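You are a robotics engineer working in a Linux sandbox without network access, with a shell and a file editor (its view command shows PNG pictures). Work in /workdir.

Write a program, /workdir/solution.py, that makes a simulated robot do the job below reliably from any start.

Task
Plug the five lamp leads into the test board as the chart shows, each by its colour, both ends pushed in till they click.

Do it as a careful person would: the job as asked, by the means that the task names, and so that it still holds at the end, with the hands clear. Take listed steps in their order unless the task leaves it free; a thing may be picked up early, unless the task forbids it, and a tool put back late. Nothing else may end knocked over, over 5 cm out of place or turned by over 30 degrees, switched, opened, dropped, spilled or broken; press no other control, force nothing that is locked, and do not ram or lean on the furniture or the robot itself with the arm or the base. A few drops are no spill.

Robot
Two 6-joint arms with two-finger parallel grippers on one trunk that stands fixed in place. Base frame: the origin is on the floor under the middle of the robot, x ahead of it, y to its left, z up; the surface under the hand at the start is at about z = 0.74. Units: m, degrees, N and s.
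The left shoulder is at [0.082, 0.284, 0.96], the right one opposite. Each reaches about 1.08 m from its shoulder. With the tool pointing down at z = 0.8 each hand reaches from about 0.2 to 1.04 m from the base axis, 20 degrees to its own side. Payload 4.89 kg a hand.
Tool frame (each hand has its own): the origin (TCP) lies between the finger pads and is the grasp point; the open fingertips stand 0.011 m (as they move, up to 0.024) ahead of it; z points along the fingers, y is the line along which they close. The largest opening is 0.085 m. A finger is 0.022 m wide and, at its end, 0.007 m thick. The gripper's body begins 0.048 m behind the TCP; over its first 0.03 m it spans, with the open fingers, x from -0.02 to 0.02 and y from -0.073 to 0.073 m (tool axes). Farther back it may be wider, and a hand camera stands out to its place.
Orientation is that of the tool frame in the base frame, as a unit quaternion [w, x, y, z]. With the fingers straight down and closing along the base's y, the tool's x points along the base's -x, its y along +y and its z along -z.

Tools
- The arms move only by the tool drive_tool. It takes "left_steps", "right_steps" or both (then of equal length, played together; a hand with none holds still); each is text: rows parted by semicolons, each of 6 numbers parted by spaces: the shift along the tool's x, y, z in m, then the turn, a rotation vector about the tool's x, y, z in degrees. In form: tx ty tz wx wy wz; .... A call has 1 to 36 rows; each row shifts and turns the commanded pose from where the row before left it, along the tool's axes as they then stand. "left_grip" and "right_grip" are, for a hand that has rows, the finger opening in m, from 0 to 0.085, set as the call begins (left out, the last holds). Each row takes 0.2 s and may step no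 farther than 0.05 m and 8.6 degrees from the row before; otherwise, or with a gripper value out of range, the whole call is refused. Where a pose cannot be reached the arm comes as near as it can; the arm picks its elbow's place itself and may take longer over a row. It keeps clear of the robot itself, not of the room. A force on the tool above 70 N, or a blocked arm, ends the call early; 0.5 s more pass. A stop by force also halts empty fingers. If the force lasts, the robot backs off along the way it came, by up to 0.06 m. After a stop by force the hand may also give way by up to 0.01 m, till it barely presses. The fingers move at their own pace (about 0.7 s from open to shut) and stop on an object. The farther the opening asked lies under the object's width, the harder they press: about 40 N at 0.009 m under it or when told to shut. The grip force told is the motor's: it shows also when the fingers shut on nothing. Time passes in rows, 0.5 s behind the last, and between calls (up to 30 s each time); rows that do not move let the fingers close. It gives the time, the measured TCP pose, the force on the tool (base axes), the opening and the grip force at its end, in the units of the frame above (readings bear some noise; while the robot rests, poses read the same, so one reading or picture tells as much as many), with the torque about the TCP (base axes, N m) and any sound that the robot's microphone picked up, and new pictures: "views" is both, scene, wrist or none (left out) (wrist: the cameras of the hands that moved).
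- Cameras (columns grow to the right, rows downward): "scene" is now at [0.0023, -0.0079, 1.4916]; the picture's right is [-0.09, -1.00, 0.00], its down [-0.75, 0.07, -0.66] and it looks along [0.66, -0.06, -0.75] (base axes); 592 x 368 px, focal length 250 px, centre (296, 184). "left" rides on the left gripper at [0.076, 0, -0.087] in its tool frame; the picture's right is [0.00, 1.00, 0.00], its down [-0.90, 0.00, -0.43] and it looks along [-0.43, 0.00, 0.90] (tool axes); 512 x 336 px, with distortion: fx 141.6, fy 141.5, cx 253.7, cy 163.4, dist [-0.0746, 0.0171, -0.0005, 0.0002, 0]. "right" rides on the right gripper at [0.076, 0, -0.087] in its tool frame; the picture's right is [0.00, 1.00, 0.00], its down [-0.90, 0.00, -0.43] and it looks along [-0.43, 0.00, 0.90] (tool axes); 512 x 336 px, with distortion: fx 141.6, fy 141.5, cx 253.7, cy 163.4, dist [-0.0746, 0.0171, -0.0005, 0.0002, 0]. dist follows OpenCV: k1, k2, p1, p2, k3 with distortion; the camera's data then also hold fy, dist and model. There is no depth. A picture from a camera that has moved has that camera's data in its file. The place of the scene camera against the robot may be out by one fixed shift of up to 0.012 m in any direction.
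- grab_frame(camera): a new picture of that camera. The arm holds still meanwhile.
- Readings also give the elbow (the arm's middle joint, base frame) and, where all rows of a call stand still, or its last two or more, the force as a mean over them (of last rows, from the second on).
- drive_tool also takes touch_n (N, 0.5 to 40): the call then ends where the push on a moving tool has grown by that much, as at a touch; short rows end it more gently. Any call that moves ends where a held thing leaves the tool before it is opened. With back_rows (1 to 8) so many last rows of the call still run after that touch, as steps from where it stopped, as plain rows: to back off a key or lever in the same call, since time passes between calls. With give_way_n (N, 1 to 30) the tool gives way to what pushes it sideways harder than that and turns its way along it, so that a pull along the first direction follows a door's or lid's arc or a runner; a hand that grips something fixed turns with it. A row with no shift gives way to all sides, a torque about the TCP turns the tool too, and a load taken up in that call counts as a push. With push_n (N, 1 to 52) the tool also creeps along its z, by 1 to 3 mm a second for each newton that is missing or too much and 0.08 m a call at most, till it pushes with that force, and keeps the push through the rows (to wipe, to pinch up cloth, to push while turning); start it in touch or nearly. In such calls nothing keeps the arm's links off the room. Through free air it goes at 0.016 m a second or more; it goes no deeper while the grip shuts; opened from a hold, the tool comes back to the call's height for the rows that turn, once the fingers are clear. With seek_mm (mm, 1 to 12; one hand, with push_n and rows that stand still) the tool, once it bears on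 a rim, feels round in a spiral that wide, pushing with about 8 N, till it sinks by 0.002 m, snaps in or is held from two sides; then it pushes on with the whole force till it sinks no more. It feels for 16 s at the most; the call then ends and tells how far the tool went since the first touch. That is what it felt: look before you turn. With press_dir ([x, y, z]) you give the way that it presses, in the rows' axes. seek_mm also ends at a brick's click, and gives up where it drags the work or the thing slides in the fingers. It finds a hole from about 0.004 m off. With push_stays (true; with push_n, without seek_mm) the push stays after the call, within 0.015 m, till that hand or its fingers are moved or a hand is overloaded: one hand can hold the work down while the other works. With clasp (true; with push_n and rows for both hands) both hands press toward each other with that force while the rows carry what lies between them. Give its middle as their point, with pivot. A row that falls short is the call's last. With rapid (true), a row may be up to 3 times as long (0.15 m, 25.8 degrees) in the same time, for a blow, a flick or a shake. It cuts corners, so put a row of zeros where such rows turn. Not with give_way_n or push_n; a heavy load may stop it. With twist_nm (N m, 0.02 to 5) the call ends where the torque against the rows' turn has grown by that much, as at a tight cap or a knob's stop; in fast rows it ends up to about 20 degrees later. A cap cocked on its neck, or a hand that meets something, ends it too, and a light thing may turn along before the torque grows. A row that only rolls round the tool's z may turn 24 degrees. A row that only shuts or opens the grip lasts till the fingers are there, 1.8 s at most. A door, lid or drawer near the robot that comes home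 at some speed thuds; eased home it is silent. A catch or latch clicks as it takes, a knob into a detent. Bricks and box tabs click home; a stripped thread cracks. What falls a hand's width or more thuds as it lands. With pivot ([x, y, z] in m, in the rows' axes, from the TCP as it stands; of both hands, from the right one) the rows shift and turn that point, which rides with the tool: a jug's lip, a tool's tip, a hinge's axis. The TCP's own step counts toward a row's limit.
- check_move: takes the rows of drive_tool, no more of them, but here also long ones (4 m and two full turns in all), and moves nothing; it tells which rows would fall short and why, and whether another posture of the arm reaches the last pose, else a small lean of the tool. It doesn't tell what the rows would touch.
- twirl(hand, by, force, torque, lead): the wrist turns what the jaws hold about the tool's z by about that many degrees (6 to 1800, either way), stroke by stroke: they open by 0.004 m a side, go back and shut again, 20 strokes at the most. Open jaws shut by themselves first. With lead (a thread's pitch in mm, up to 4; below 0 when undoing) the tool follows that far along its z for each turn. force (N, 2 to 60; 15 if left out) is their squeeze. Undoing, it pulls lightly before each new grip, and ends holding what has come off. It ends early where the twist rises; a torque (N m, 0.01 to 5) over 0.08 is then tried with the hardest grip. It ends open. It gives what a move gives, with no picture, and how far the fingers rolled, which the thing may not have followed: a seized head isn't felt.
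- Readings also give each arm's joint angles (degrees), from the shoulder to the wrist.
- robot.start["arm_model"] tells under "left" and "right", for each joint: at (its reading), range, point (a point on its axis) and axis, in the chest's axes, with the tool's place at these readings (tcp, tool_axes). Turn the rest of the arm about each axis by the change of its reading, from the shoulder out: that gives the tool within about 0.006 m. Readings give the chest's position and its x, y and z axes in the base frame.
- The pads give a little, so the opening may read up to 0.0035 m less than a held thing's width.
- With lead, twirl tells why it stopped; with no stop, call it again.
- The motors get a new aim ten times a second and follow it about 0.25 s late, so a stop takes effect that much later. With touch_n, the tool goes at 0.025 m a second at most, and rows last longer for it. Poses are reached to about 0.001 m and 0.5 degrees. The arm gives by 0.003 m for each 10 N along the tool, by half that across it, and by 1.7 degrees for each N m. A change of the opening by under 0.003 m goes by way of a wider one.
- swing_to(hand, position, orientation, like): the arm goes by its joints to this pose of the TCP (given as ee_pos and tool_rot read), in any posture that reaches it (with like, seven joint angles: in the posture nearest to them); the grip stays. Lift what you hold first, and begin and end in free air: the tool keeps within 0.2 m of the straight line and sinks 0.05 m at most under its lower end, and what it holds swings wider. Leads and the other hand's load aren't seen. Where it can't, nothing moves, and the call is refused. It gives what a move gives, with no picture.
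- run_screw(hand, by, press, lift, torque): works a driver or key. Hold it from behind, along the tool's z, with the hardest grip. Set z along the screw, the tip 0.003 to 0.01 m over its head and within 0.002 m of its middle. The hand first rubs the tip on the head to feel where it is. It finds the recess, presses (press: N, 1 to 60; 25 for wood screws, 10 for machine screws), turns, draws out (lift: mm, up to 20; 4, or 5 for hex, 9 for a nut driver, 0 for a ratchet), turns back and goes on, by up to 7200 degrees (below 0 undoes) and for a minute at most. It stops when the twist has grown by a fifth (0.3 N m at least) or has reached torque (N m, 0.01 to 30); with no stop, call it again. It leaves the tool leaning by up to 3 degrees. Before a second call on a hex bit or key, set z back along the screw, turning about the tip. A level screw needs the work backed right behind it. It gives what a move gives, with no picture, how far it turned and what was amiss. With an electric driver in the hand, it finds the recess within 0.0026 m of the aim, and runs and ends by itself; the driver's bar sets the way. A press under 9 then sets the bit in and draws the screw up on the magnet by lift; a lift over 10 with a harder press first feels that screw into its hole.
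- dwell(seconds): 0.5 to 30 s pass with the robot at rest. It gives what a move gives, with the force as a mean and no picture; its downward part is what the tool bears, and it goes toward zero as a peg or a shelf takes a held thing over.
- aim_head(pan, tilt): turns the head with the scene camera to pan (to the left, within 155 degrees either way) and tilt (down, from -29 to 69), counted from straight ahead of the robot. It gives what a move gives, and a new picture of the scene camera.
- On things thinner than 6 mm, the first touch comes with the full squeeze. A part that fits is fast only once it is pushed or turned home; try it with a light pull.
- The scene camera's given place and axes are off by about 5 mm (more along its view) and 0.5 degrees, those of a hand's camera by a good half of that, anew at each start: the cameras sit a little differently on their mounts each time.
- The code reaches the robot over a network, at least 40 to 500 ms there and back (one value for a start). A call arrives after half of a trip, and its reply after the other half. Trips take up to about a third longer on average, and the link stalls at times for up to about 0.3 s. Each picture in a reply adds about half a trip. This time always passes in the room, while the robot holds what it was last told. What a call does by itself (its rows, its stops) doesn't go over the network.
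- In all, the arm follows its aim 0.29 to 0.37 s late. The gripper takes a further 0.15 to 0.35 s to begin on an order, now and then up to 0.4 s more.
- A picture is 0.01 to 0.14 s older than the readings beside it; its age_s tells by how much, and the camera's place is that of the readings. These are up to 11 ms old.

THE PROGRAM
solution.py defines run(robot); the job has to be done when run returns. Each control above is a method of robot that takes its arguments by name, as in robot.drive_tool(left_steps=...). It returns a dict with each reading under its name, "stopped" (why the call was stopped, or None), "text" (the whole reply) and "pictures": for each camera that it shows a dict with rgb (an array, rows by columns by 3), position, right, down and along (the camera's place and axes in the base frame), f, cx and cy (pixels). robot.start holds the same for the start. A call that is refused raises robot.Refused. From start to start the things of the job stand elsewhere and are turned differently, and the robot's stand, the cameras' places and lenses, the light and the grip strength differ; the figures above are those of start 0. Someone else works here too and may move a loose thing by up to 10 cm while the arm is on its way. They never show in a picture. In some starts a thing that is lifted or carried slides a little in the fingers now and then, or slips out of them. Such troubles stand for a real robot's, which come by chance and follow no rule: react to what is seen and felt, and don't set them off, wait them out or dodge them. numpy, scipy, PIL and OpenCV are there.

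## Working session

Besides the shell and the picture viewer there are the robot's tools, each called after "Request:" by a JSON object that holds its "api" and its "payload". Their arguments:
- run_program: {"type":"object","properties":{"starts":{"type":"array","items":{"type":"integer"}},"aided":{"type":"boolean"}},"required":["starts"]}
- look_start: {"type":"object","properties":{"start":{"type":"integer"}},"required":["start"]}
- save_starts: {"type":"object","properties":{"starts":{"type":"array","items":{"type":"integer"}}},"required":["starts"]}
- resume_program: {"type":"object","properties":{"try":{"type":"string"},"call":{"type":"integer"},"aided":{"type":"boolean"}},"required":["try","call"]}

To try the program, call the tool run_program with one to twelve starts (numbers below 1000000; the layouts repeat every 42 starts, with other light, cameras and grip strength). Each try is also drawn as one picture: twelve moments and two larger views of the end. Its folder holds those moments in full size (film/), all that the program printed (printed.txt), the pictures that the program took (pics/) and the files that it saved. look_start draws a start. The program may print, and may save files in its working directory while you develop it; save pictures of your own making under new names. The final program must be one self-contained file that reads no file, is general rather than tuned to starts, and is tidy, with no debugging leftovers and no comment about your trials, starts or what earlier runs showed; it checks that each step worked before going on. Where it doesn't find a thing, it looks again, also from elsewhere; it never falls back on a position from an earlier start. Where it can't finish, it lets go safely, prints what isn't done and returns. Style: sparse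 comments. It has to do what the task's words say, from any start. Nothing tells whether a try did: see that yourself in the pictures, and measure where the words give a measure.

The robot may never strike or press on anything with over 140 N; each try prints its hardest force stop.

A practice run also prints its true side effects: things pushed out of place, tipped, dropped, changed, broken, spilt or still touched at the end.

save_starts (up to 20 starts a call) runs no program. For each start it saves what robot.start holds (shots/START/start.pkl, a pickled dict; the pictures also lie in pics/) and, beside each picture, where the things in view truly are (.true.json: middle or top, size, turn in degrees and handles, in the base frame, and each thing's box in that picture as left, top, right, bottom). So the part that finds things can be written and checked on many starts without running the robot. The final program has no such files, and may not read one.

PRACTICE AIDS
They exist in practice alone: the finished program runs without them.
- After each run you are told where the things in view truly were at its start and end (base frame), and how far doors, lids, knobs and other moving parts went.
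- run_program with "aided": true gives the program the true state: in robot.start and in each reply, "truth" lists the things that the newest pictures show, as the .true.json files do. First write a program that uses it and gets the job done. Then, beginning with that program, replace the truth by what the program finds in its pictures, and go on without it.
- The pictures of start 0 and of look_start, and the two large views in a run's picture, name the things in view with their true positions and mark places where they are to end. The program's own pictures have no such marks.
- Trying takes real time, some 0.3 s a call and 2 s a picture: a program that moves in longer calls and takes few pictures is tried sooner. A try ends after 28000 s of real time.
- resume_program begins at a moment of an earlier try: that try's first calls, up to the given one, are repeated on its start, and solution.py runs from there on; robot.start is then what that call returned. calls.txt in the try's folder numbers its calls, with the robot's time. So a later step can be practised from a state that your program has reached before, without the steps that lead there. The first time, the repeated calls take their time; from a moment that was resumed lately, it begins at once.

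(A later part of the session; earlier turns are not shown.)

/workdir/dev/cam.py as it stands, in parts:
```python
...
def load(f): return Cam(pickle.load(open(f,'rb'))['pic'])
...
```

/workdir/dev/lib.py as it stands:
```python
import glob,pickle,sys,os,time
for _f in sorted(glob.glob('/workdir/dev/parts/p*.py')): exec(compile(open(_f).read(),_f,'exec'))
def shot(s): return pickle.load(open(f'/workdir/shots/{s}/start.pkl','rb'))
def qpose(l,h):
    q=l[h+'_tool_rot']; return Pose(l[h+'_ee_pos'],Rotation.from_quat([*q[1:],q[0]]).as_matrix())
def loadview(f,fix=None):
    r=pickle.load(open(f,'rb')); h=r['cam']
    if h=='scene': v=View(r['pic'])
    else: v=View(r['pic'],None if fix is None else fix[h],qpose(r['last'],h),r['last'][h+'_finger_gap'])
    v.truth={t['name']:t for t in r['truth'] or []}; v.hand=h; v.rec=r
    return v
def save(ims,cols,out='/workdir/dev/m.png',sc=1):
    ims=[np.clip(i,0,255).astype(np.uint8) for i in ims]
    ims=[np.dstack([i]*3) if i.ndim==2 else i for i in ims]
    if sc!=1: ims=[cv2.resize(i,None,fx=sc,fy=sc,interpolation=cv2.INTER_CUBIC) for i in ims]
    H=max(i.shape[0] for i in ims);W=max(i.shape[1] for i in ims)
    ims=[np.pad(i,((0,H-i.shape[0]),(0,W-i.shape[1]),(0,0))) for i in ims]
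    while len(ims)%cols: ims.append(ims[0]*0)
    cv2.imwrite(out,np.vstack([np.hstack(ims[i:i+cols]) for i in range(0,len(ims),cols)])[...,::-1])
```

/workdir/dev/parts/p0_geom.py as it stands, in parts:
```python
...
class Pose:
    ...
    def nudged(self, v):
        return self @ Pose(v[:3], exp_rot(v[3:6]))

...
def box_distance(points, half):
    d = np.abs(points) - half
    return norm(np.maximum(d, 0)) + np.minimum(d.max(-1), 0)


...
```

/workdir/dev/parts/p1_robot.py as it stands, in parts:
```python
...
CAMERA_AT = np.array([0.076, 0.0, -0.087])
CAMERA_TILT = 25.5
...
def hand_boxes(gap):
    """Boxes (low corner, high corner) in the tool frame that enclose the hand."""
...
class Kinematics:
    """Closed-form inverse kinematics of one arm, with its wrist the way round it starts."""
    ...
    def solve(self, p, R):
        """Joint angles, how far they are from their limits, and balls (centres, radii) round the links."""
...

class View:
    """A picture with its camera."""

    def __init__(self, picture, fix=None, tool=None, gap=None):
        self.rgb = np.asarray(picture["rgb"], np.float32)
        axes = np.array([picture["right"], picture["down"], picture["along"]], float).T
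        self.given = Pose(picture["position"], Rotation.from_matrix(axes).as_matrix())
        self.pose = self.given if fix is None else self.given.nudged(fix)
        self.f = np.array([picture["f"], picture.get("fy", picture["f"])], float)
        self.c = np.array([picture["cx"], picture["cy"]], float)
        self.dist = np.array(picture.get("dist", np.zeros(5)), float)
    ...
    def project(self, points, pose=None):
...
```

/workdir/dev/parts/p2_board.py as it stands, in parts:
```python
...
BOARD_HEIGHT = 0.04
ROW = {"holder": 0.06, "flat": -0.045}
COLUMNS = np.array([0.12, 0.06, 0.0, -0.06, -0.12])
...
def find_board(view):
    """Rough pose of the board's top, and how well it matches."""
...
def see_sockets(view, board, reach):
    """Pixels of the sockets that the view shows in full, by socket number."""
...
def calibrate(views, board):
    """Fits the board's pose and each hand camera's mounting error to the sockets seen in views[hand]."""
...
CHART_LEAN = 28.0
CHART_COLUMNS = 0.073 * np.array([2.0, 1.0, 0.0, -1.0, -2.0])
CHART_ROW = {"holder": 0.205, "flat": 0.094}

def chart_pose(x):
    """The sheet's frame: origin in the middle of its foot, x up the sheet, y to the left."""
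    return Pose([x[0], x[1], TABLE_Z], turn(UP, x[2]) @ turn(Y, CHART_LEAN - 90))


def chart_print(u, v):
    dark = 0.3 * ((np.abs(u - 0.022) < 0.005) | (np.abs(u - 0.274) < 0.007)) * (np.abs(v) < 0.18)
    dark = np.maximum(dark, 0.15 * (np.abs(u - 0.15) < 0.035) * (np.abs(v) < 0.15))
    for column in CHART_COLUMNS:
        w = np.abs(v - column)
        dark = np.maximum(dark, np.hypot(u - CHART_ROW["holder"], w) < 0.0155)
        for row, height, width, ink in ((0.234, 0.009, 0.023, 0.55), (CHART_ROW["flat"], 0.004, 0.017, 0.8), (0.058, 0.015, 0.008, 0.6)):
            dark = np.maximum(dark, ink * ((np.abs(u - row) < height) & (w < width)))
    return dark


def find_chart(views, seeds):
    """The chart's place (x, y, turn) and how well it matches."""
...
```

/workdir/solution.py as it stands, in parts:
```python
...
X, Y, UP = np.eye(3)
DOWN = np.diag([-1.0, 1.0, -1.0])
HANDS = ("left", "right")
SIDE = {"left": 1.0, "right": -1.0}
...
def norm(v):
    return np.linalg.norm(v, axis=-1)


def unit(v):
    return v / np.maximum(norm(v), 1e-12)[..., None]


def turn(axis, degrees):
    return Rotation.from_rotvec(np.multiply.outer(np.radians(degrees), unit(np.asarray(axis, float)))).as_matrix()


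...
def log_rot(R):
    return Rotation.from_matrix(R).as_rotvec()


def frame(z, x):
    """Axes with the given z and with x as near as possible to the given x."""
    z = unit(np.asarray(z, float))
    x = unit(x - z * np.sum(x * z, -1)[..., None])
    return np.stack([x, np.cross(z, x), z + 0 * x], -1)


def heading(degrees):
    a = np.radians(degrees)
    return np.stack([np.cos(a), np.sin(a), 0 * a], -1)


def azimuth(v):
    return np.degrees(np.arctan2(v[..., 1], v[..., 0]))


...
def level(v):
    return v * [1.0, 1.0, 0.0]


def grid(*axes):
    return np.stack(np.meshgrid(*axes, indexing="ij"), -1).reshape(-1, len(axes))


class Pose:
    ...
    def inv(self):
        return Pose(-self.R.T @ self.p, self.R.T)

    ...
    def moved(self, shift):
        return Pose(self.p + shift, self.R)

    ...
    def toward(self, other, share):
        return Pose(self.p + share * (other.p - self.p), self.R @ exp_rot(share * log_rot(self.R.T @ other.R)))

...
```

View /workdir/dev/m.png

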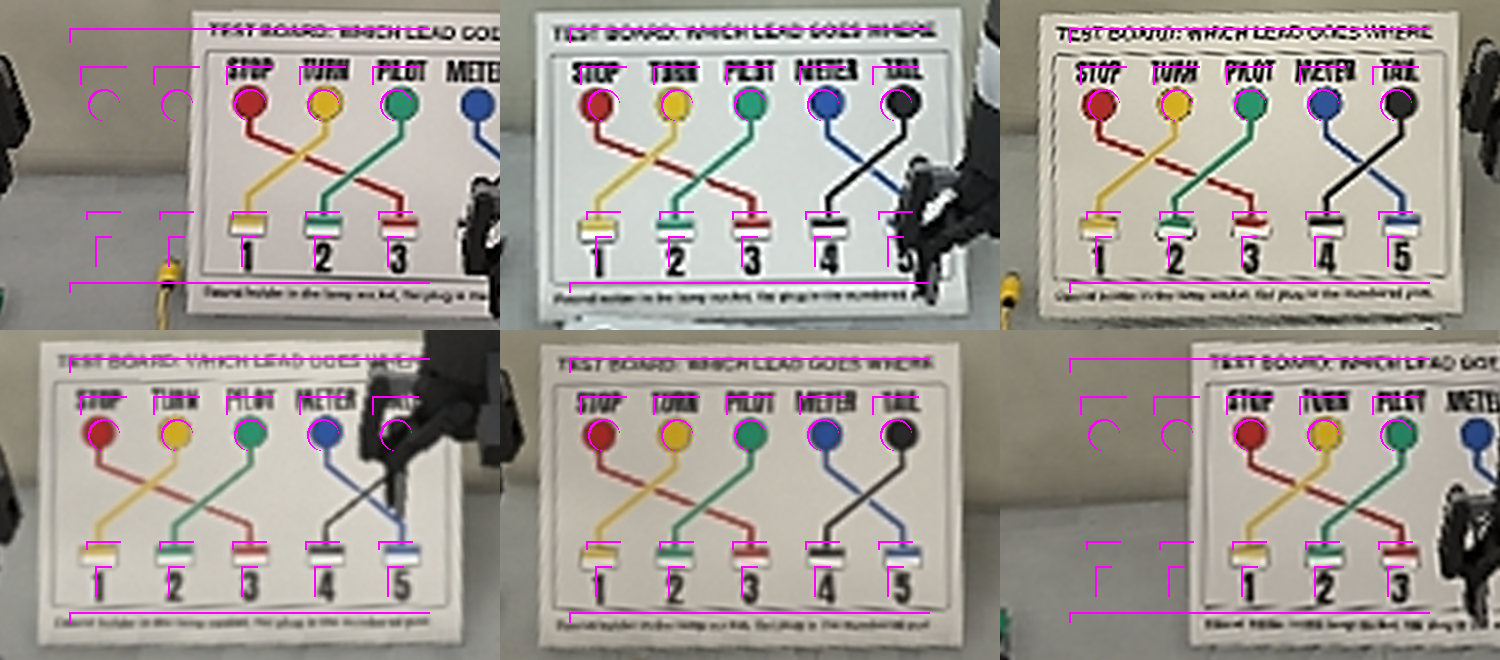

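```bash
cd /workdir/dev; cat > parts/p4_arm.py <<'E'
# ---------------------------------------------------------------- the room and the arms

class Setback(Exception):
    """A step that did not work out; looking again and choosing anew may mend it."""


class Room:
    """What the arms have to keep clear of."""

    def __init__(self):
        self.board = self.chart = None
        self.table = TABLE_Z
        self.plugs = {}
        self.seated = set()
        self.wires = {}

    def boxes(self, skip=()):
        """Pose, half size and margin of each obstacle."""
        out = [(Pose([0.04, 0, 0.4], np.eye(3)), (0.14, 0.55, 0.40), 0.02), (Pose([-0.02, 0, 1.2], np.eye(3)), (0.09, 0.09, 0.4), 0.02)]
        if self.board is not None:
            out.append((self.board.moved(-UP * BOARD_HEIGHT / 2), (*BOARD_HALF, BOARD_HEIGHT / 2), 0.001))
        if self.chart is not None:
            out.append((self.chart @ Pose([CHART_SIZE[0] / 2, 0, -0.05], np.eye(3)), (*CHART_SIZE / 2, 0.05), 0.008))
        return out + [(pose.moved(-0.003 * pose.R[:, 2]), PLUG_HALF[key[1]] + [0, 0, 0.003], 0.001)
                      for key, pose in self.plugs.items() if key not in skip]

    def distance(self, points, skip=()):
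        out = points[..., 2] - self.table
        for pose, half, margin in self.boxes(skip):
            near = np.abs(points[..., 2] - pose.p[2]) < np.abs(pose.R[2]) @ half + 0.1
            out[near] = np.minimum(out[near], box_distance(pose.local(points[near]), half) - margin)
        return out

    def wire_points(self, skip=()):
        return np.concatenate([np.zeros((0, 3))] + [w for colour, w in self.wires.items() if colour not in skip])


def hand_points(gap):
    """Points on the hand's outside, each with the margin that it needs."""
    points, margins = [], []
    for k, (low, high) in enumerate(hand_boxes(gap)):
        finger = 4 <= k < 8
        counts = np.ceil((high - low) / (0.011 if finger else 0.019)).astype(int) + 1
        index = grid(*map(np.arange, counts))
        index = index[((index == 0) | (index == counts - 1)).any(1)]
        points.append(low + index / (counts - 1) * (high - low))
        margins.append(np.full(len(index), 0.0 if finger else 0.003))
    return np.concatenate(points), np.concatenate(margins)


def stack(poses):
    return np.array([pose.p for pose in poses]), np.array([pose.R for pose in poses])


def subdivide(start, poses, step, spin):
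    out = []
    for pose in poses:
        distance, angle = start.gap(pose)
        n = max(1, int(np.ceil(distance / step)), int(np.ceil(angle / spin)))
        out += [start.toward(pose, (i + 1) / n) for i in range(n)]
        start = pose
    return out


LOOK_TURNS = np.array([turn(UP, yaw) @ turn(heading(way), tilt) @ DOWN for yaw in range(-150, 151, 30)
                       for way, tilt in [(0, 0)] + [(w, t) for t in (15, 30, 45) for w in range(0, 360, 45)]])
SIGHT = turn(Y, 10 - CAMERA_TILT) @ UP


class Arm:
    def __init__(self, robot, name, room, readings):
        self.robot, self.name, self.room, self.readings = robot, name, room, readings
        self.kinematics = Kinematics(robot.start["arm_model"][name], np.array(robot.start["chest position"]), SIDE[name])
        self.aim = self.pose
        self.fix = None
        self.other = None

    def read(self, what):
        return self.readings[f"{self.name}_{what}"]

    @property
    def pose(self):
        w, x, y, z = self.read("tool_rot")
        return Pose(self.read("ee_pos"), Rotation.from_quat([x, y, z, w]).as_matrix())

    @property
    def gap(self):
        return self.read("finger_gap")

    @property
    def joints(self):
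        return np.array(self.read("joint angles"))[[0, 1, 3, 4, 5, 6]]

    def check(self, p, R, gap, skip=()):
        """For many poses: the joint angles, their distance from the limits, and the clearance from the room."""
        joints, room, centres, radii = self.kinematics.solve(p, R)
        clear = np.full(len(p), -1.0)
        ok = np.flatnonzero(room > 0)
        clear[ok] = (self.room.distance(centres[ok], skip) - radii - 0.008).min(1)
        _, _, others, sizes = self.kinematics_of_other()
        apart = norm(centres[ok][:, :, None] - others) - radii[:, None] - sizes - 0.04
        clear[ok] = np.minimum(clear[ok], apart.min((1, 2)))
        ok = np.flatnonzero(clear > -0.02)
        points, margins = hand_points(gap)
        points = points @ R[ok].transpose(0, 2, 1) + p[ok][:, None]
        clear[ok] = np.minimum(clear[ok], (self.room.distance(points, skip) - margins).min(1))
        return joints, room, clear

    def kinematics_of_other(self):
        pose = self.other.pose
        joints, room, centres, radii = self.other.kinematics.solve(pose.p, pose.R)
        return joints, room, np.r_[centres, [pose @ [0, 0, -0.06]]], np.r_[radii, 0.1]

    def wire_distance(self, p, R, gap, wires):
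        """For many poses, how far each of the wire points is from the hand."""
        local = (wires - p[:, None]) @ R
        out = np.minimum(box_distance(local - [0, 0, -0.2], (0.03, 0.03, 0.1)) - 0.01, 1.0)
        near = norm(local - [0, 0, -0.05]) < 0.16
        for low, high in hand_boxes(gap):
            out[near] = np.minimum(out[near], box_distance(local[near] - (low + high) / 2, (high - low) / 2))
        return out

    def passable(self, start, poses, gap, margin=0.0, skip=(), wires=None):
        """Whether the straight ways through the poses can be followed; the margin is eased at both ends."""
        p, R = stack([start] + subdivide(start, poses, 0.015, 8))
        joints, room, clear = self.check(p, R, gap, skip)
        if room[1:].min() < min(2, room[0] - 0.5) or np.abs(np.diff(joints, axis=0)).max() > 35:
            return False
        gone, left = norm(p - p[0]), norm(p - p[-1])
        needed = lambda d, wanted: np.minimum(wanted, np.minimum(d[0] - 0.0005 + 0.15 * gone, max(d[-1], 0) - 0.0005 + 0.15 * left))
        if (clear < needed(clear, margin)).any():
            return False
        if wires is not None and len(wires):
            apart = self.wire_distance(p, R, gap, wires).min(1)
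            return not (apart < needed(apart, 0.02) - 0.004).any()
        return True

    def route(self, goal, gap, start=None, skip=(), floor=0.0):
        """Poses that lead to the goal through free air, crossing no lower than floor, or None."""
        start = start or self.aim
        wires = self.room.wire_points()
        lift = lambda pose, z: Pose([*pose.p[:2], max(z, pose.p[2])], pose.R)
        upright = lambda pose: turn(UP, azimuth(pose.p - self.kinematics.base)) @ DOWN
        top = max(start.p[2], goal.p[2])
        heights = [z for z in (top, top + 0.04, self.room.table + 0.2, self.room.table + 0.3, self.room.table + 0.38) if z >= max(top, floor)]
        ways = [] if floor else [[goal]]
        for z in ([floor] if floor else []) + heights:
            a, b = lift(start, z), lift(goal, z)
            middle = a.toward(b, 0.5)
            near = middle.moved(-0.15 * unit(level(middle.p - self.kinematics.base)))
            ways += [[a, b, goal], [a, Pose(middle.p, upright(middle)), b, goal], [a, Pose(near.p, upright(near)), b, goal]]
            ways += [[lift(start.moved(-0.12 * start.R[:, 2]), z), Pose(near.p, upright(near)), lift(goal.moved(-0.12 * goal.R[:, 2]), z), goal]]
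        for soft in (wires, None):
            for way in ways:
                if self.passable(start, way, gap, 0.015, skip, soft):
                    return way
        return None

    def drive(self, poses, grip=None, step=0.04, spin=8.0, rest=1, **options):
        """Goes straight through the poses and returns the last reply."""
        path = subdivide(self.aim, poses, step, spin)
        path += [path[-1] if path else self.aim] * rest
        if grip is not None:
            options[self.name + "_grip"] = grip
        while path:
            part, path = path[:36], path[36:]
            rows = [a.inv() @ b for a, b in zip([self.aim] + part, part)]
            options[self.name + "_steps"] = "; ".join(" ".join(f"{v:.6f}" for v in (*row.p, *np.degrees(log_rot(row.R)))) for row in rows)
            reply = self.robot.drive_tool(**options)
            self.readings.update(reply)
            self.aim = part[-1]
            distance, angle = self.aim.gap(self.pose)
            if reply["stopped"] or distance > 0.012 or angle > 4:
                self.aim = self.pose
                return dict(reply, stopped=reply["stopped"] or "fell short")
        return reply

    def go(self, poses, **options):
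        stopped = self.drive(poses, **options)["stopped"]
        if stopped:
            raise Setback(f"the {self.name} arm was stopped: {stopped}")

    def travel(self, goal, grip=None, **options):
        way = self.route(goal, max(self.gap, grip or 0), **options)
        if way is None:
            raise Setback(f"no free way for the {self.name} arm")
        self.go(way, grip=grip, rest=2)

    def look(self):
        return View(self.robot.grab_frame(camera=self.name)["pictures"][self.name], self.fix, self.pose, self.gap)

    def viewpoints(self, target, distance, gap):
        """Reachable poses with the target in the clear part of the picture: places, turns, lines of sight, joints."""
        sight = LOOK_TURNS @ SIGHT
        p = target - distance * sight - LOOK_TURNS @ CAMERA_AT
        joints, room, clear = self.check(p, LOOK_TURNS, gap)
        ok = (room > 6) & (clear > 0.015)
        wires = self.room.wire_points()
        if len(wires):
            ok &= self.wire_distance(p, LOOK_TURNS, gap, wires).min(1) > 0.02
        return p[ok], LOOK_TURNS[ok], sight[ok], joints[ok]

    def park(self, grip=None):
        home = Pose([0.42, 0.66 * SIDE[self.name], self.room.table + 0.36], DOWN)
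        if self.aim.gap(home)[0] > 0.01:
            self.travel(home, grip)


E
cat > parts/p3_plugs.py <<'E'
# ---------------------------------------------------------------- plugs
PLUG_HALF = {"holder": np.array([0.0095, 0.0095, 0.012]), "flat": np.array([0.0075, 0.011, 0.012])}
NOSE = {"holder": 0.012, "flat": 0.010}
E
cat > rec.py <<'E'
import pickle, time as _time
class Rec:
    """dev only: logs replies"""
    def __init__(s,robot):
        s._r=robot; s.start=robot.start; s.Refused=robot.Refused; s._last=dict(robot.start); s._n=0; s.tag=''; s.truth={t['name']:t for t in robot.start.get('truth') or []}
        pickle.dump({k:v for k,v in robot.start.items() if k!='pictures'},open('start.pkl','wb'))
    def __getattr__(s,name):
        f=getattr(s._r,name)
        def call(**kw):
            r=f(**kw); s._n+=1
            s._last.update({k:v for k,v in r.items() if k!='pictures'})
            if r.get('truth'): s.truth.update({t['name']:t for t in r['truth']})
            for c,p in (r.get('pictures') or {}).items():
                pickle.dump(dict(pic=p,last=dict(s._last),truth=r.get('truth'),cam=c,tag=s.tag),open('v%03d_%s.pkl'%(s._n,c),'wb'))
            with open('log.txt','a') as o:
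                h='left' if 'left_steps' in kw else 'right' if 'right_steps' in kw else None
                o.write('%d %s %s '%(s._n,s.tag,name)+str({k:v for k,v in kw.items() if not k.endswith('steps')}))
                if h: o.write(' %s rows %d t %s %s F %s gap %s/%s J %s %s %s'%(h,kw[h+'_steps'].count(';')+1,r['t'],r[h+'_ee_pos'],r[h+'_force'],r[h+'_finger_gap'],r[h+'_grip_force'],r[h+'_joint angles'],r['stopped'] or '',r.get('heard','')))
                o.write('\n')
            return r
        return call
E
cat > e4.py <<'E'
def run(robot):
    robot=Rec(robot); room=Room(); rd=dict(robot.start)
    arms={h:Arm(robot,h,room,rd) for h in HANDS}
    arms['left'].other,arms['right'].other=arms['right'],arms['left']
    for a in arms.values(): a.park()
    robot.tag='scene'
    v=View(robot.grab_frame(camera='scene')['pictures']['scene'])
    room.board,q=find_board(v); b=room.board
    x,q2=find_chart([v],grid(np.arange(0.1,0.33,0.014),np.arange(-0.22,0.221,0.011),np.arange(-25,26,5))+[b.p[0],b.p[1],0])
    room.chart=chart_pose(x); print(b.p,q,x,q2)
    views={}
    for h,a in arms.items():
        robot.tag='cal'
        p,R,sight,J=a.viewpoints(b.p,0.18,0.085)
        ok=-sight[:,2]>np.cos(np.radians(42)); p,R,sight,J=p[ok],R[ok],sight[ok],J[ok]
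        idx=[int(np.argmin(sight[:,2]+0.001*np.abs(J[:,5])))]
        while len(idx)<5:
            d=np.min([norm(R[:,:,1]-R[i,:,1])*0.7+norm(sight-sight[i])*1.5 for i in idx],0); idx.append(int(np.argmax(d)))
        idx.sort(key=lambda i:J[i,5]); views[h]=[]
        for i in idx:
            a.travel(Pose(p[i],R[i])); views[h].append(a.look())
        robot.tag='survey'
        for tgt,dist in ((b@[0.05,0.3*SIDE[h],-0.04],0.3),):
            p,R,sight,J=a.viewpoints(tgt,dist,0.085)
            for want in (unit(np.array([0.35,0,-1])),unit(np.array([-0.2,-0.2*SIDE[h],-1]))):
                i=np.argmax(sight@want-0.0005*np.abs(J-a.joints).max(1)); a.travel(Pose(p[i],R[i])); a.look()
        robot.tag='close'
        for c in (('black','yellow') if h=='left' else ('blue',)):
            for k in (' holder plug',' banded flat plug'):
                p,R,sight,J=a.viewpoints(np.array(robot.truth[c+k]['centre']),0.16,0.085)
                if not len(p): print('no view',c,k); continue
                i=np.argmax(-sight[:,2]-0.001*np.abs(J-a.joints).max(1)); a.travel(Pose(p[i],R[i])); a.look()
                i=np.argmax(-np.abs(np.degrees(np.arccos(np.clip(sight@sight[i],-1,1)))-35)-0.2*np.abs(J-a.joints).max(1)); a.travel(Pose(p[i],R[i])); a.look()
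        a.park()
    t=_time.time(); B,fix,res,n=calibrate(views,b); print(B.p,azimuth(B.R[:,0]),{h:(f[:3].round(4),np.degrees(f[3:]).round(2)) for h,f in fix.items()},res,n,_time.time()-t)
E
cat parts/p*.py rec.py e4.py > ../solution.py
```

```text
(no output)
```

Request:
{"api": "run_program", "payload": {"starts": [0,12,14], "aided": true}}

```text
start 0: the program ran to its end; ended at 115 s after 57 calls; force stops 0; side effects: none; picture: runs/008_start0/film.png
truly, at the start (base frame, m): red lamp lead middle [0.69, -0.351, 0.744]; red holder plug middle [0.832, -0.3, 0.75], turned -70.0 degrees; red banded flat plug middle [0.549, -0.402, 0.747], turned -70.0 degrees; yellow lamp lead middle [0.638, 0.183, 0.744]; yellow holder plug middle [0.776, 0.121, 0.75], turned -114.0 degrees; yellow banded flat plug middle [0.501, 0.245, 0.747], turned -114.0 degrees; green lamp lead middle [0.69, 0.379, 0.744]; green holder plug middle [0.841, 0.381, 0.75], turned -89.0 degrees; green banded flat plug middle [0.541, 0.376, 0.747], turned -89.0 degrees; blue lamp lead middle [0.626, -0.226, 0.744]; blue holder plug middle [0.775, -0.197, 0.75], turned -79.0 degrees; blue banded flat plug middle [0.479, -0.254, 0.747], turned -79.0 degrees; black lamp lead middle [0.712, 0.309, 0.744]; black holder plug middle [0.862, 0.326, 0.75], turned -83.0 degrees; black banded flat plug middle [0.563, 0.291, 0.747], turned -83.0 degrees; dust boot middle [0.67, 0.62, 0.755], turned -90.0 degrees
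truly, at the end (base frame, m): red lamp lead middle [0.69, -0.351, 0.744]; red holder plug middle [0.832, -0.3, 0.75], turned -70.0 degrees; red banded flat plug middle [0.549, -0.402, 0.747], turned -70.0 degrees; yellow lamp lead middle [0.638, 0.183, 0.744]; yellow holder plug middle [0.776, 0.121, 0.75], turned -114.0 degrees; yellow banded flat plug middle [0.501, 0.245, 0.747], turned -114.0 degrees; green lamp lead middle [0.69, 0.379, 0.744]; green holder plug middle [0.841, 0.381, 0.75], turned -89.0 degrees; green banded flat plug middle [0.541, 0.376, 0.747], turned -89.0 degrees; blue lamp lead middle [0.626, -0.226, 0.744]; blue holder plug middle [0.775, -0.197, 0.75], turned -79.0 degrees; blue banded flat plug middle [0.479, -0.254, 0.747], turned -79.0 degrees; black lamp lead middle [0.712, 0.309, 0.744]; black holder plug middle [0.862, 0.326, 0.75], turned -83.0 degrees; black banded flat plug middle [0.563, 0.291, 0.747], turned -83.0 degrees; lamp holder middle [0.56, 0.63, 0.76], turned -90.0 degrees
[ 0.638 -0.02   0.78 ] 0.5327025 [ 0.84161306  0.08226039 -3.07935959] 0.7901779896770094
[ 0.63063613 -0.03067682  0.77910523] -0.09482275109652978 {'left': (array([0.0003, 0.0015, 0.0013]), array([-0.64, -0.11,  0.25])), 'right': (array([-0.0013,  0.0025, -0.0047]), array([ 0.11,  0.46, -0.01]))} 0.34437232995506406 44 8.525115489959717

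start 12: the program ran to its end; ended at 123 s after 57 calls; force stops 0; side effects: none; picture: runs/008_start12/film.png
truly, at the start (base frame, m): red lamp lead middle [0.733, -0.336, 0.744]; red holder plug middle [0.881, -0.37, 0.75], turned -103.0 degrees; red banded flat plug middle [0.587, -0.302, 0.747], turned -103.0 degrees; yellow lamp lead middle [0.834, 0.21, 0.744]; yellow holder plug middle [0.985, 0.211, 0.75], turned -89.0 degrees; yellow banded flat plug middle [0.684, 0.208, 0.747], turned -89.0 degrees; green lamp lead middle [0.799, 0.292, 0.744]; green holder plug middle [0.951, 0.293, 0.75], turned -90.0 degrees; green banded flat plug middle [0.649, 0.291, 0.747], turned -90.0 degrees; blue lamp lead middle [0.778, -0.17, 0.744]; blue holder plug middle [0.925, -0.201, 0.75], turned -104.0 degrees; blue banded flat plug middle [0.633, -0.128, 0.747], turned -104.0 degrees; black lamp lead middle [0.876, 0.301, 0.744]; black holder plug middle [1.024, 0.273, 0.75], turned -101.0 degrees; black banded flat plug middle [0.728, 0.329, 0.747], turned -101.0 degrees
truly, at the end (base frame, m): red lamp lead middle [0.733, -0.336, 0.744]; red banded flat plug middle [0.587, -0.302, 0.747], turned -103.0 degrees; yellow lamp lead middle [0.834, 0.21, 0.744]; yellow holder plug middle [0.985, 0.211, 0.75], turned -89.0 degrees; yellow banded flat plug middle [0.684, 0.208, 0.747], turned -89.0 degrees; green lamp lead middle [0.799, 0.292, 0.744]; green holder plug middle [0.951, 0.293, 0.75], turned -90.0 degrees; green banded flat plug middle [0.649, 0.291, 0.747], turned -90.0 degrees; blue lamp lead middle [0.778, -0.17, 0.744]; blue banded flat plug middle [0.633, -0.128, 0.747], turned -104.0 degrees; black lamp lead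 middle [0.876, 0.301, 0.744]; black holder plug middle [1.024, 0.273, 0.75], turned -101.0 degrees; black banded flat plug middle [0.728, 0.329, 0.747], turned -101.0 degrees; brown mailer left front ear middle [0.632, -0.798, 0.741], turned to -0.0 degrees (shut 90.0, open 0.0)
truly, parts that move: brown mailer left front ear turns from 90 (shut) to 0 (open) degrees: -0 at the start, -0 to -0 on the way, -0 at the end; brown mailer left inner wall turns from 90 (shut) to 0 (open) degrees: -0 at the start, -0 to -0 on the way, -0 at the end
[0.798 0.024 0.78 ] 0.66465074 [ 1.00981891 -0.0766269   1.68604359] 0.5744152612279106
[0.78006202 0.01964613 0.7793696 ] -0.1256419039715122 {'left': (array([-0.0007, -0.0024,  0.0042]), array([-0.18,  0.23,  0.01])), 'right': (array([-0.0001, -0.0033, -0.0007]), array([-0.33, -0.04,  0.2 ]))} 0.2541887594612007 39 8.871729373931885

start 14: the program crashed; ended at 72 s after 34 calls; force stops 0; side effects: none; picture: runs/008_start14/film.png
truly, at the start (base frame, m): red lamp lead middle [0.638, -0.207, 0.744]; red holder plug middle [0.784, -0.244, 0.75], turned -104.0 degrees; red banded flat plug middle [0.492, -0.171, 0.747], turned -104.0 degrees; yellow lamp lead middle [0.55, 0.215, 0.744]; yellow holder plug middle [0.699, 0.242, 0.75], turned -80.0 degrees; yellow banded flat plug middle [0.403, 0.189, 0.747], turned -80.0 degrees; green lamp lead middle [0.579, 0.424, 0.744]; green holder plug middle [0.728, 0.405, 0.75], turned -97.0 degrees; green banded flat plug middle [0.43, 0.443, 0.747], turned -97.0 degrees; blue lamp lead middle [0.576, -0.148, 0.747]; blue holder plug middle [0.725, -0.136, 0.75], turned -89.0 degrees; blue banded flat plug middle [0.424, -0.139, 0.747], turned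 -89.0 degrees; black lamp lead middle [0.583, 0.346, 0.744]; black holder plug middle [0.732, 0.323, 0.75], turned -99.0 degrees; black banded flat plug middle [0.435, 0.37, 0.747], turned -99.0 degrees; wiring chart middle [0.876, 0.078, 0.873], turned -88.0 degrees
truly, at the end (base frame, m): red lamp lead middle [0.638, -0.207, 0.744]; red holder plug middle [0.784, -0.244, 0.75], turned -104.0 degrees; red banded flat plug middle [0.492, -0.171, 0.747], turned -104.0 degrees; yellow lamp lead middle [0.55, 0.215, 0.744]; yellow holder plug middle [0.699, 0.242, 0.75], turned -80.0 degrees; yellow banded flat plug middle [0.403, 0.189, 0.747], turned -80.0 degrees; green lamp lead middle [0.579, 0.424, 0.744]; green holder plug middle [0.728, 0.405, 0.75], turned -97.0 degrees; green banded flat plug middle [0.43, 0.443, 0.747], turned -97.0 degrees; blue lamp lead middle [0.576, -0.148, 0.747]; blue holder plug middle [0.725, -0.136, 0.75], turned -89.0 degrees; blue banded flat plug middle [0.424, -0.139, 0.747], turned -89.0 degrees; black lamp lead middle [0.583, 0.346, 0.744]; black holder plug middle [0.732, 0.323, 0.75], turned -99.0 degrees; black banded flat plug middle [0.435, 0.37, 0.747], turned -99.0 degrees; lamp holder middle [0.51, 0.68, 0.76], turned -90.0 degrees
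[0.578 0.024 0.78 ] 0.59900665 [0.79179279 0.08248624 0.9568825 ] 0.704407782268152
Traceback (most recent call last):
  File "solution.py", line 629, in run
    a.travel(Pose(p[i],R[i])); views[h].append(a.look())
    ~~~~~~~~^^^^^^^^^^^^^^^^^
  File "solution.py", line 565, in travel
    raise Setback(f"no free way for the {self.name} arm")
<run_path>.Setback: no free way for the right arm
```

```bash
cd /workdir/dev; cat >> lib.py <<'E'
def runviews(d,tag=None,fix=None):
    out=[]
    for f in sorted(glob.glob(f'/workdir/runs/{d}/v*.pkl')):
        if tag is None or pickle.load(open(f,'rb'))['tag'].startswith(tag):
            v=loadview(f,fix); v.tag=v.rec['tag']; v.file=f; out.append(v)
    return out
E
cat > t4.py <<'E'
from lib import *
for d in ('008_start0','008_start12'):
    vs=runviews(d,'cal'); b,_=find_board(runviews(d,'scene')[0])
    views={h:[v for v in vs if v.hand==h] for h in HANDS}
    B,fix,res,n=calibrate(views,b)
    seen=[]
    for v in vs:
        v.pose=v.given.nudged(fix[v.hand]); f=see_sockets(v,B,0.003); P=SOCKETS[list(f)]; px=np.array(list(f.values())); seen.append((v,P,px))
        e=v.project(B@P)-px
        r=least_squares(lambda x:(v.project(B@P,v.pose.nudged(x))-px).ravel(),np.zeros(6))
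        print(v.hand,len(f),e.mean(0).round(2),e.std(0).round(2),'free',r.fun.std().round(2),(r.x[:3]*1000).round(1),np.degrees(r.x[3:]).round(2),v.rec['pic']['age_s'],(v.tool.inv()@v.given).p.round(4))
    def err(x):
        A=Pose(x[:3],turn(UP,x[3])); o=[]
        for v,P,px in seen:
            k=0 if v.hand=='left' else 1; f0,c0=v.f.copy(),v.c.copy(); v.f=f0*(1+x[18+k]); v.c=c0+x[20+2*k:22+2*k]; d0=v.dist.copy(); v.dist=d0+[x[24+k],0,0,0,0]
            o.append((v.project(A@(P*[1+x[16],1+x[17],1]),v.given.nudged(x[4+6*k:10+6*k]))-px).ravel()); v.f,v.c,v.dist=f0,c0,d0
        return np.concatenate(o)
    x0=np.r_[B.p,0,fix['left'],fix['right'],np.zeros(10)]
    for m in (16,18,20,26):
        r=least_squares(lambda y:err(np.r_[y,x0[m:]]),x0[:m],x_scale='jac'); print(m,r.fun.std().round(3),r.x[:4].round(4),r.x[16:].round(4))
save([v.rgb for v in vs],4,sc=0.8)
E
python3 t4.py
```

```text
left 9 [ 0.44 -0.35] [0.25 0.36] free 0.2 [ 1.6 -0.5 -0.4] [-0.06 -0.35  0.06] 0.014 [ 0.0749 -0.0001 -0.0865]
left 9 [ 0.18 -0.01] [0.18 0.26] free 0.11 [-0.4  1.5  0.3] [0.45 0.18 0.19] 0.035 [ 0.0755 -0.0004 -0.0868]
left 9 [0.28 1.27] [0.22 0.31] free 0.24 [0.4 2.2 0.5] [ 0.22 -0.04  0.09] 0.032 [ 0.0764 -0.0009 -0.0861]
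left 8 [-0.91  0.1 ] [0.32 0.39] free 0.11 [-1.5  2.3  0.4] [ 0.64  0.09 -0.02] 0.04 [ 0.0763  0.0014 -0.0871]
left 9 [-0.84 -0.53] [0.42 0.52] free 0.2 [-1.2 -1.4 -1.2] [-0.32  0.09 -0.01] 0.037 [ 0.0756  0.0007 -0.0858]
right 8 [0.49 0.21] [0.34 0.26] free 0.13 [ 0.9  2.1 -0.7] [ 0.45 -0.05 -0.23] 0.025 [ 0.077   0.0001 -0.0852]
right 9 [ 0.39 -0.92] [0.16 0.32] free 0.17 [ 1.9 -1.7 -0.4] [-0.17 -0.32 -0.19] 0.023 [ 0.0753 -0.0005 -0.0857]
right 9 [-0.58 -0.29] [0.38 0.15] free 0.17 [0.6 0.4 0.5] [ 0.25 -0.36 -0.29] 0.04 [ 0.0755  0.0014 -0.0861]
right 9 [0.   0.42] [0.21 0.22] free 0.12 [-0.1  1.2 -0.4] [0.16 0.06 0.02] 0.038 [ 0.0767  0.0002 -0.0852]
right 9 [-0.21  0.29] [0.18 0.43] free 0.17 [ 1.5 -1.3  0.1] [-0.49 -0.49 -0.12] 0.035 [ 0.0767  0.0014 -0.0861]
16 0.601 [ 0.6305 -0.0306  0.7791 -0.0597] []
18 0.455 [ 0.6222 -0.0429  0.7782  0.024 ] [1.1373 1.1584]
20 0.443 [ 0.6215 -0.0439  0.778   0.0172] [ 1.2346  1.2562  0.0107 -0.0088]
26 0.431 [ 0.6211 -0.0443  0.7782 -0.0643] [ 1.2734e+00  1.2960e+00  9.8000e-03 -1.1900e-02 -6.6840e-01 -3.4690e-01
 -4.6780e-01 -1.5789e+00  1.7000e-03 -9.0000e-04]
left 8 [0.35 0.15] [0.24 0.13] free 0.14 [ 1.1 -0.4  0.2] [-0.17 -0.17 -0.08] 0.034 [ 0.0762 -0.0006 -0.0863]
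left 6 [0.13 0.49] [0.34 0.17] free 0.26 [-0.4  0.9 -0.2] [0.06 0.15 0.09] 0.04 [ 0.0766 -0.0006 -0.0859]
left 9 [-0.77  0.03] [0.41 0.18] free 0.23 [-0.8  0.1  0.5] [ 0.05 -0.04  0.04] 0.021 [ 0.0768  0.0007 -0.0865]
left 8 [-0.09 -0.47] [0.27 0.33] free 0.26 [-1.1 -0.9  0. ] [-0.08  0.23  0.26] 0.035 [ 0.0757  0.0003 -0.0861]
left 8 [ 0.26 -0.22] [0.23 0.34] free 0.17 [1.  0.9 0.7] [ 0.39 -0.21  0.16] 0.041 [ 0.0755 -0.0005 -0.0868]
right 8 [-0.43  0.31] [0.71 0.25] free 0.29 [-0.7  0.8  1. ] [0.16 0.06 0.  ] 0.03 [ 0.0766  0.0014 -0.0862]
right 7 [-0.03  0.25] [0.14 0.17] free 0.13 [ 0.1 -0.2 -0.4] [-0.16 -0.06  0.1 ] 0.033 [ 0.076   0.0009 -0.0858]
right 8 [0.64 0.04] [0.3  0.21] free 0.18 [ 1.5 -1.7  0.1] [-0.5  -0.16 -0.14] 0.027 [ 0.0769 -0.0004 -0.0861]
right 7 [ 0.21 -0.44] [0.25 0.24] free 0.2 [-2.8 -1.   0.5] [-0.09  0.86  0.35] 0.018 [ 0.0755 -0.0008 -0.0862]
right 9 [-0.25 -0.22] [0.15 0.27] free 0.15 [ 0.5 -1.5 -0. ] [-0.37 -0.24 -0.1 ] 0.024 [ 0.0758  0.0005 -0.0855]
16 0.446 [ 0.7801  0.0197  0.7794 -0.1123] []
18 0.367 [ 0.778   0.019   0.7792 -0.1157] [0.1161 0.1276]
20 0.364 [ 0.778   0.019   0.7792 -0.1401] [ 0.1192  0.1306  0.0024 -0.0067]
26 0.338 [ 0.778   0.0191  0.7793 -0.1814] [ 1.1850e-01  1.2960e-01 -1.9000e-03 -7.3000e-03 -4.3480e-01 -1.2946e+00
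 -9.3720e-01 -1.7421e+00 -8.0000e-04 -3.0000e-04]
```

```bash
cd /workdir/dev; python3 - <<'E'
import re
s=open('parts/p2_board.py').read()
s=s.replace('ROW = {"holder": 0.06, "flat": -0.045}','ROW = {"holder": 0.06, "flat": -0.044}')
s=s.replace('CHART_COLUMNS = 0.073','CHART_COLUMNS = 0.0745').replace('"flat": 0.094}','"flat": 0.091}').replace('(0.058, 0.015','(0.055, 0.015').replace('u - 0.022','u - 0.018').replace('0.234, 0.009','0.236, 0.009')
open('parts/p2_board.py','w').write(s)
s=open('parts/p1_robot.py').read()
s=s.replace('''

class View:''','''
    def forward(self, joints):
        swing, lean, bend, pitch, yaw, roll = np.radians(joints)
        ahead = heading(-self.side * np.degrees(swing))
        across = np.cross(UP, ahead)
        along = lambda angle: np.sin(angle) * ahead + np.cos(angle) * UP
        link = along(lean + bend - pitch + np.pi / 2)
        wrist = self.base + self.upper * along(lean) + self.fore * along(lean + bend) + self.offset * across + self.link * link
        z = np.sin(yaw) * np.cross(across, link) - self.side * np.cos(yaw) * across
        return Pose(wrist + self.hand * z, frame(z, self.side * np.sin(roll) * np.cross(z, link) - np.cos(roll) * link))

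    def sweep(self, start, goal):
        """Poses between two poses with all joints turning evenly."""
        a, b = self.solve(*stack([start, goal]))[0]
        n = int(np.ceil(max(np.abs(b - a).max() / 7.5, start.gap(goal)[0] / 0.036, start.gap(goal)[1] / 7, 1)))
        return [self.forward(a + (b - a) * i / n) for i in range(1, n)] + [goal]


class View:''')
open('parts/p1_robot.py','w').write(s)
s=open('parts/p4_arm.py').read()
a=s.index('        upright = lambda'); b=s.index('        for soft in (wires')
s=s[:a]+'''        top = max(start.p[2], goal.p[2], floor)
        heights = [top] + [z for z in self.room.table + np.array([0.12, 0.2, 0.3, 0.38]) if z > top + 0.02]
        ways = [] if floor else [[goal], self.kinematics.sweep(start, goal)]
        for z, back in itertools.product(heights, (0.0, 0.1)):
            a, b = (lift(pose.moved(-back * pose.R[:, 2]), z) for pose in (start, goal))
            ways += [[a, b, goal], [a, *self.kinematics.sweep(a, b), goal]]
'''+s[b:]
open('parts/p4_arm.py','w').write(s)
E
cat > t5.py <<'E'
from lib import *
d=shot(0)
for h in HANDS:
    k=Kinematics(d['arm_model'][h],np.array(d['chest position']),SIDE[h])
    P=Pose([0.6,0.1,0.9],turn([1,2,3],50)@DOWN); print(P.gap(k.forward(k.solve(P.p,P.R)[0])))
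E
python3 t5.py
cat > e5.py <<'E'
def run(robot):
    robot=Rec(robot); room=Room(); rd=dict(robot.start)
    arms={h:Arm(robot,h,room,rd) for h in HANDS}
    arms['left'].other,arms['right'].other=arms['right'],arms['left']
    arms['right'].park(); a=arms['left']
    R=turn(Y,15)@DOWN
    def rep(P,n):
        v=a.look(); M=a.pose
        print(n,'err',((M.p-P.p)*1000).round(1),np.degrees(log_rot(M.R@P.R.T)).round(2),'cam',((v.given.p-(P@CAMERA_AT))*1000).round(1),np.degrees(log_rot(v.given.R@(P.R@turn(Y,-CAMERA_TILT)@turn(UP,90)).T)).round(2),rd['t'])
    P=Pose([0.64,0.0,0.86],R)
    for d in ([0,0.1,0],[0,-0.1,0],[0.0,0,0.1],[-0.1,0,0]):
        a.go([P.moved(d)]); a.go([P],rest=2); rep(P,'arrive'); rep(P,'again'); rd.update(robot.dwell(seconds=1)); rep(P,'dwell')
    for d in ([0,0.0005,0],[0,0.001,0],[0,0.0015,0],[0,0.001,0],[0.001,0.001,0],[0,0,0]):
        a.go([P.moved(d)]); rep(P,str(d))
E
cat parts/p*.py rec.py e5.py > ../solution.py
```

```text
(np.float64(1.1188630228279524e-16), np.float64(2.0812529219194365e-14))
(np.float64(3.6821932062951477e-16), np.float64(1.184460035399632e-14))
```

Request:
{"api": "run_program", "payload": {"starts": [0], "aided": true}}

```text
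start 0: the program ran to its end; ended at 42 s after 37 calls; force stops 0; side effects: none; picture: runs/009_start0/film.png
truly, at the start (base frame, m): red lamp lead middle [0.69, -0.351, 0.744]; red holder plug middle [0.832, -0.3, 0.75], turned -70.0 degrees; red banded flat plug middle [0.549, -0.402, 0.747], turned -70.0 degrees; yellow lamp lead middle [0.638, 0.183, 0.744]; yellow holder plug middle [0.776, 0.121, 0.75], turned -114.0 degrees; yellow banded flat plug middle [0.501, 0.245, 0.747], turned -114.0 degrees; green lamp lead middle [0.69, 0.379, 0.744]; green holder plug middle [0.841, 0.381, 0.75], turned -89.0 degrees; green banded flat plug middle [0.541, 0.376, 0.747], turned -89.0 degrees; blue lamp lead middle [0.626, -0.226, 0.744]; blue holder plug middle [0.775, -0.197, 0.75], turned -79.0 degrees; blue banded flat plug middle [0.479, -0.254, 0.747], turned -79.0 degrees; black lamp lead middle [0.712, 0.309, 0.744]; black holder plug middle [0.862, 0.326, 0.75], turned -83.0 degrees; black banded flat plug middle [0.563, 0.291, 0.747], turned -83.0 degrees; dust boot middle [0.67, 0.62, 0.755], turned -90.0 degrees
truly, at the end (base frame, m): red lamp lead middle [0.69, -0.351, 0.744]; red holder plug middle [0.832, -0.3, 0.75], turned -70.0 degrees; red banded flat plug middle [0.549, -0.402, 0.747], turned -70.0 degrees; yellow lamp lead middle [0.638, 0.183, 0.744]; yellow holder plug middle [0.776, 0.121, 0.75], turned -114.0 degrees; yellow banded flat plug middle [0.501, 0.245, 0.747], turned -114.0 degrees; green lamp lead middle [0.69, 0.379, 0.744]; green holder plug middle [0.841, 0.381, 0.75], turned -89.0 degrees; green banded flat plug middle [0.541, 0.376, 0.747], turned -89.0 degrees; blue lamp lead middle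 [0.626, -0.226, 0.744]; blue holder plug middle [0.775, -0.197, 0.75], turned -79.0 degrees; blue banded flat plug middle [0.479, -0.254, 0.747], turned -79.0 degrees; black lamp lead middle [0.712, 0.309, 0.744]; black banded flat plug middle [0.563, 0.291, 0.747], turned -83.0 degrees; wiring chart middle [0.921, 0.068, 0.873], turned -93.0 degrees; coiled holder lead middle [0.57, -0.65, 0.749], turned -60.0 degrees
arrive err [-0.2  0.1 -3.2] [0.24 0.06 0.08] cam [-1.6 -0.6 -3.7] [0.19 0.08 0.01] 8.8
again err [-0.2  0.1 -3.2] [0.24 0.06 0.08] cam [-1.6 -0.5 -3.6] [0.19 0.08 0.01] 8.8
dwell err [-0.2  0.2 -3.2] [0.24 0.06 0.08] cam [-1.6 -0.5 -3.6] [0.2  0.08 0.01] 11.4
arrive err [-0.1  0.  -0.6] [-0.11  0.06  0.01] cam [-1.5 -0.3 -0.9] [-0.09  0.09  0.01] 15.4
again err [-0.1  0.  -0.6] [-0.11  0.06  0.01] cam [-1.5 -0.3 -1. ] [-0.09  0.09  0.  ] 15.4
dwell err [-0.1 -0.1 -0.6] [-0.11  0.06  0.01] cam [-1.4 -0.3 -1. ] [-0.09  0.09  0.01] 18.0
arrive err [ 0.7  0.2 -0.3] [-0.11  0.06  0.01] cam [-0.4 -0.4 -0.8] [-0.1  0.1 -0. ] 22.0
again err [ 0.7  0.2 -0.3] [-0.11  0.06  0.01] cam [-0.4 -0.4 -0.7] [-0.1  0.1 -0. ] 22.0
dwell err [ 0.7  0.2 -0.1] [-0.11  0.06  0.01] cam [-0.4 -0.4 -0.8] [-0.1   0.11 -0.  ] 24.7
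arrive err [ 0.4 -0.1  0.9] [-0.11  0.06  0.01] cam [-0.9 -0.5  0.4] [-0.09  0.11 -0.01] 28.7
again err [ 0.4 -0.1  0.9] [-0.11  0.06  0.01] cam [-1.  -0.5  0.5] [-0.09  0.11 -0.01] 28.7
dwell err [ 0.3 -0.1  1. ] [-0.11  0.06  0.01] cam [-0.9 -0.5  0.5] [-0.09  0.11 -0.01] 31.3
[0, 0.0005, 0] err [ 0.3 -0.1  1. ] [-0.11  0.06  0.01] cam [-1.  -0.5  0.5] [-0.09  0.11 -0.01] 33.0
[0, 0.001, 0] err [0.4 0.9 0.9] [-0.11  0.06  0.01] cam [-0.8  0.5  0.3] [-0.09  0.1  -0.01] 34.7
[0, 0.0015, 0] err [0.4 0.8 0.9] [-0.11  0.06  0.01] cam [-0.8  0.5  0.3] [-0.09  0.1  -0.01] 36.5
[0, 0.001, 0] err [0.4 0.9 0.9] [-0.11  0.06  0.01] cam [-0.8  0.5  0.3] [-0.09  0.1  -0.01] 38.2
[0.001, 0.001, 0] err [1.3 0.9 0.9] [-0.11  0.06  0.01] cam [0.4 0.4 0.2] [-0.08  0.1  -0.02] 39.9
[0, 0, 0] err [ 0.3 -0.1 -0.4] [-0.11  0.06  0.01] cam [-0.9 -0.6 -0.7] [-0.09  0.09 -0.01] 41.6
```

```bash
cd /workdir/dev; cat > t6.py <<'E'
from lib import *
d=sorted(glob.glob('../runs/*'))[-1].split('/')[-1]
print(open(f'../runs/{d}/printed.txt').read()[:1500])
B=Pose([0.6306,-0.0307,0.7795],np.eye(3))
for v in runviews(d):
    f=see_sockets(v,B,0.01); f={k:f[k] for k in f if k>=5}; P=SOCKETS[list(f)]; px=np.array(list(f.values()))
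    print(len(f),px.mean(0).round(2),(v.project(B@P)-px).mean(0).round(2))
E
python3 t6.py
```

```text
arrive err [-0.2  0.1 -3.2] [0.24 0.06 0.08] cam [-1.6 -0.6 -3.7] [0.19 0.08 0.01] 8.8
again err [-0.2  0.1 -3.2] [0.24 0.06 0.08] cam [-1.6 -0.5 -3.6] [0.19 0.08 0.01] 8.8
dwell err [-0.2  0.2 -3.2] [0.24 0.06 0.08] cam [-1.6 -0.5 -3.6] [0.2  0.08 0.01] 11.4
arrive err [-0.1  0.  -0.6] [-0.11  0.06  0.01] cam [-1.5 -0.3 -0.9] [-0.09  0.09  0.01] 15.4
again err [-0.1  0.  -0.6] [-0.11  0.06  0.01] cam [-1.5 -0.3 -1. ] [-0.09  0.09  0.  ] 15.4
dwell err [-0.1 -0.1 -0.6] [-0.11  0.06  0.01] cam [-1.4 -0.3 -1. ] [-0.09  0.09  0.01] 18.0
arrive err [ 0.7  0.2 -0.3] [-0.11  0.06  0.01] cam [-0.4 -0.4 -0.8] [-0.1  0.1 -0. ] 22.0
again err [ 0.7  0.2 -0.3] [-0.11  0.06  0.01] cam [-0.4 -0.4 -0.7] [-0.1  0.1 -0. ] 22.0
dwell err [ 0.7  0.2 -0.1] [-0.11  0.06  0.01] cam [-0.4 -0.4 -0.8] [-0.1   0.11 -0.  ] 24.7
arrive err [ 0.4 -0.1  0.9] [-0.11  0.06  0.01] cam [-0.9 -0.5  0.4] [-0.09  0.11 -0.01] 28.7
again err [ 0.4 -0.1  0.9] [-0.11  0.06  0.01] cam [-1.  -0.5  0.5] [-0.09  0.11 -0.01] 28.7
dwell err [ 0.3 -0.1  1. ] [-0.11  0.06  0.01] cam [-0.9 -0.5  0.5] [-0.09  0.11 -0.01] 31.3
[0, 0.0005, 0] err [ 0.3 -0.1  1. ] [-0.11  0.06  0.01] cam [-1.  -0.5  0.5] [-0.09  0.11 -0.01] 33.0
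[0, 0.001, 0] err [0.4 0.9 0.9] [-0.11  0.06  0.01] cam [-0.8  0.5  0.3] [-0.09  0.1  -0.01] 34.7
[0, 0.0015, 0] err [0.4 0.8 0.9] [-0.11  0.06  0.01] cam [-0.8  0.5  0.3] [-0.09  0.1  -0.01] 36.5
[0, 0.001, 0] err [0.4 0.9 0.9] [-0.11  0.06  0.01] cam [-0.8  0.5  0.3] [-0.09  0.1  -0.01] 38.2
[0.001, 0
5 [230.21 132.21] [0.02 4.94]
5 [230.16 132.2 ] [0.   4.93]
5 [230.15 132.2 ] [0.   4.93]
5 [231.12 132.3 ] [0.04 4.8 ]
5 [231.14 132.29] [0.   4.81]
5 [231.14 132.26] [0.02 4.76]
5 [231.09 131.57] [0.17 4.68]
5 [231.09 131.58] [0.18 4.68]
5 [231.08 131.58] [0.17 4.7 ]
5 [231.29 131.72] [0.15 4.95]
5 [231.29 131.74] [0.17 5.  ]
5 [231.28 131.74] [0.17 4.93]
5 [231.29 131.74] [0.17 5.01]
5 [230.52 131.69] [0.17 4.88]
5 [230.53 131.7 ] [0.16 4.88]
5 [230.52 131.7 ] [0.17 4.88]
5 [230.55 130.87] [0.14 4.77]
5 [231.24 131.69] [0.16 4.94]
```

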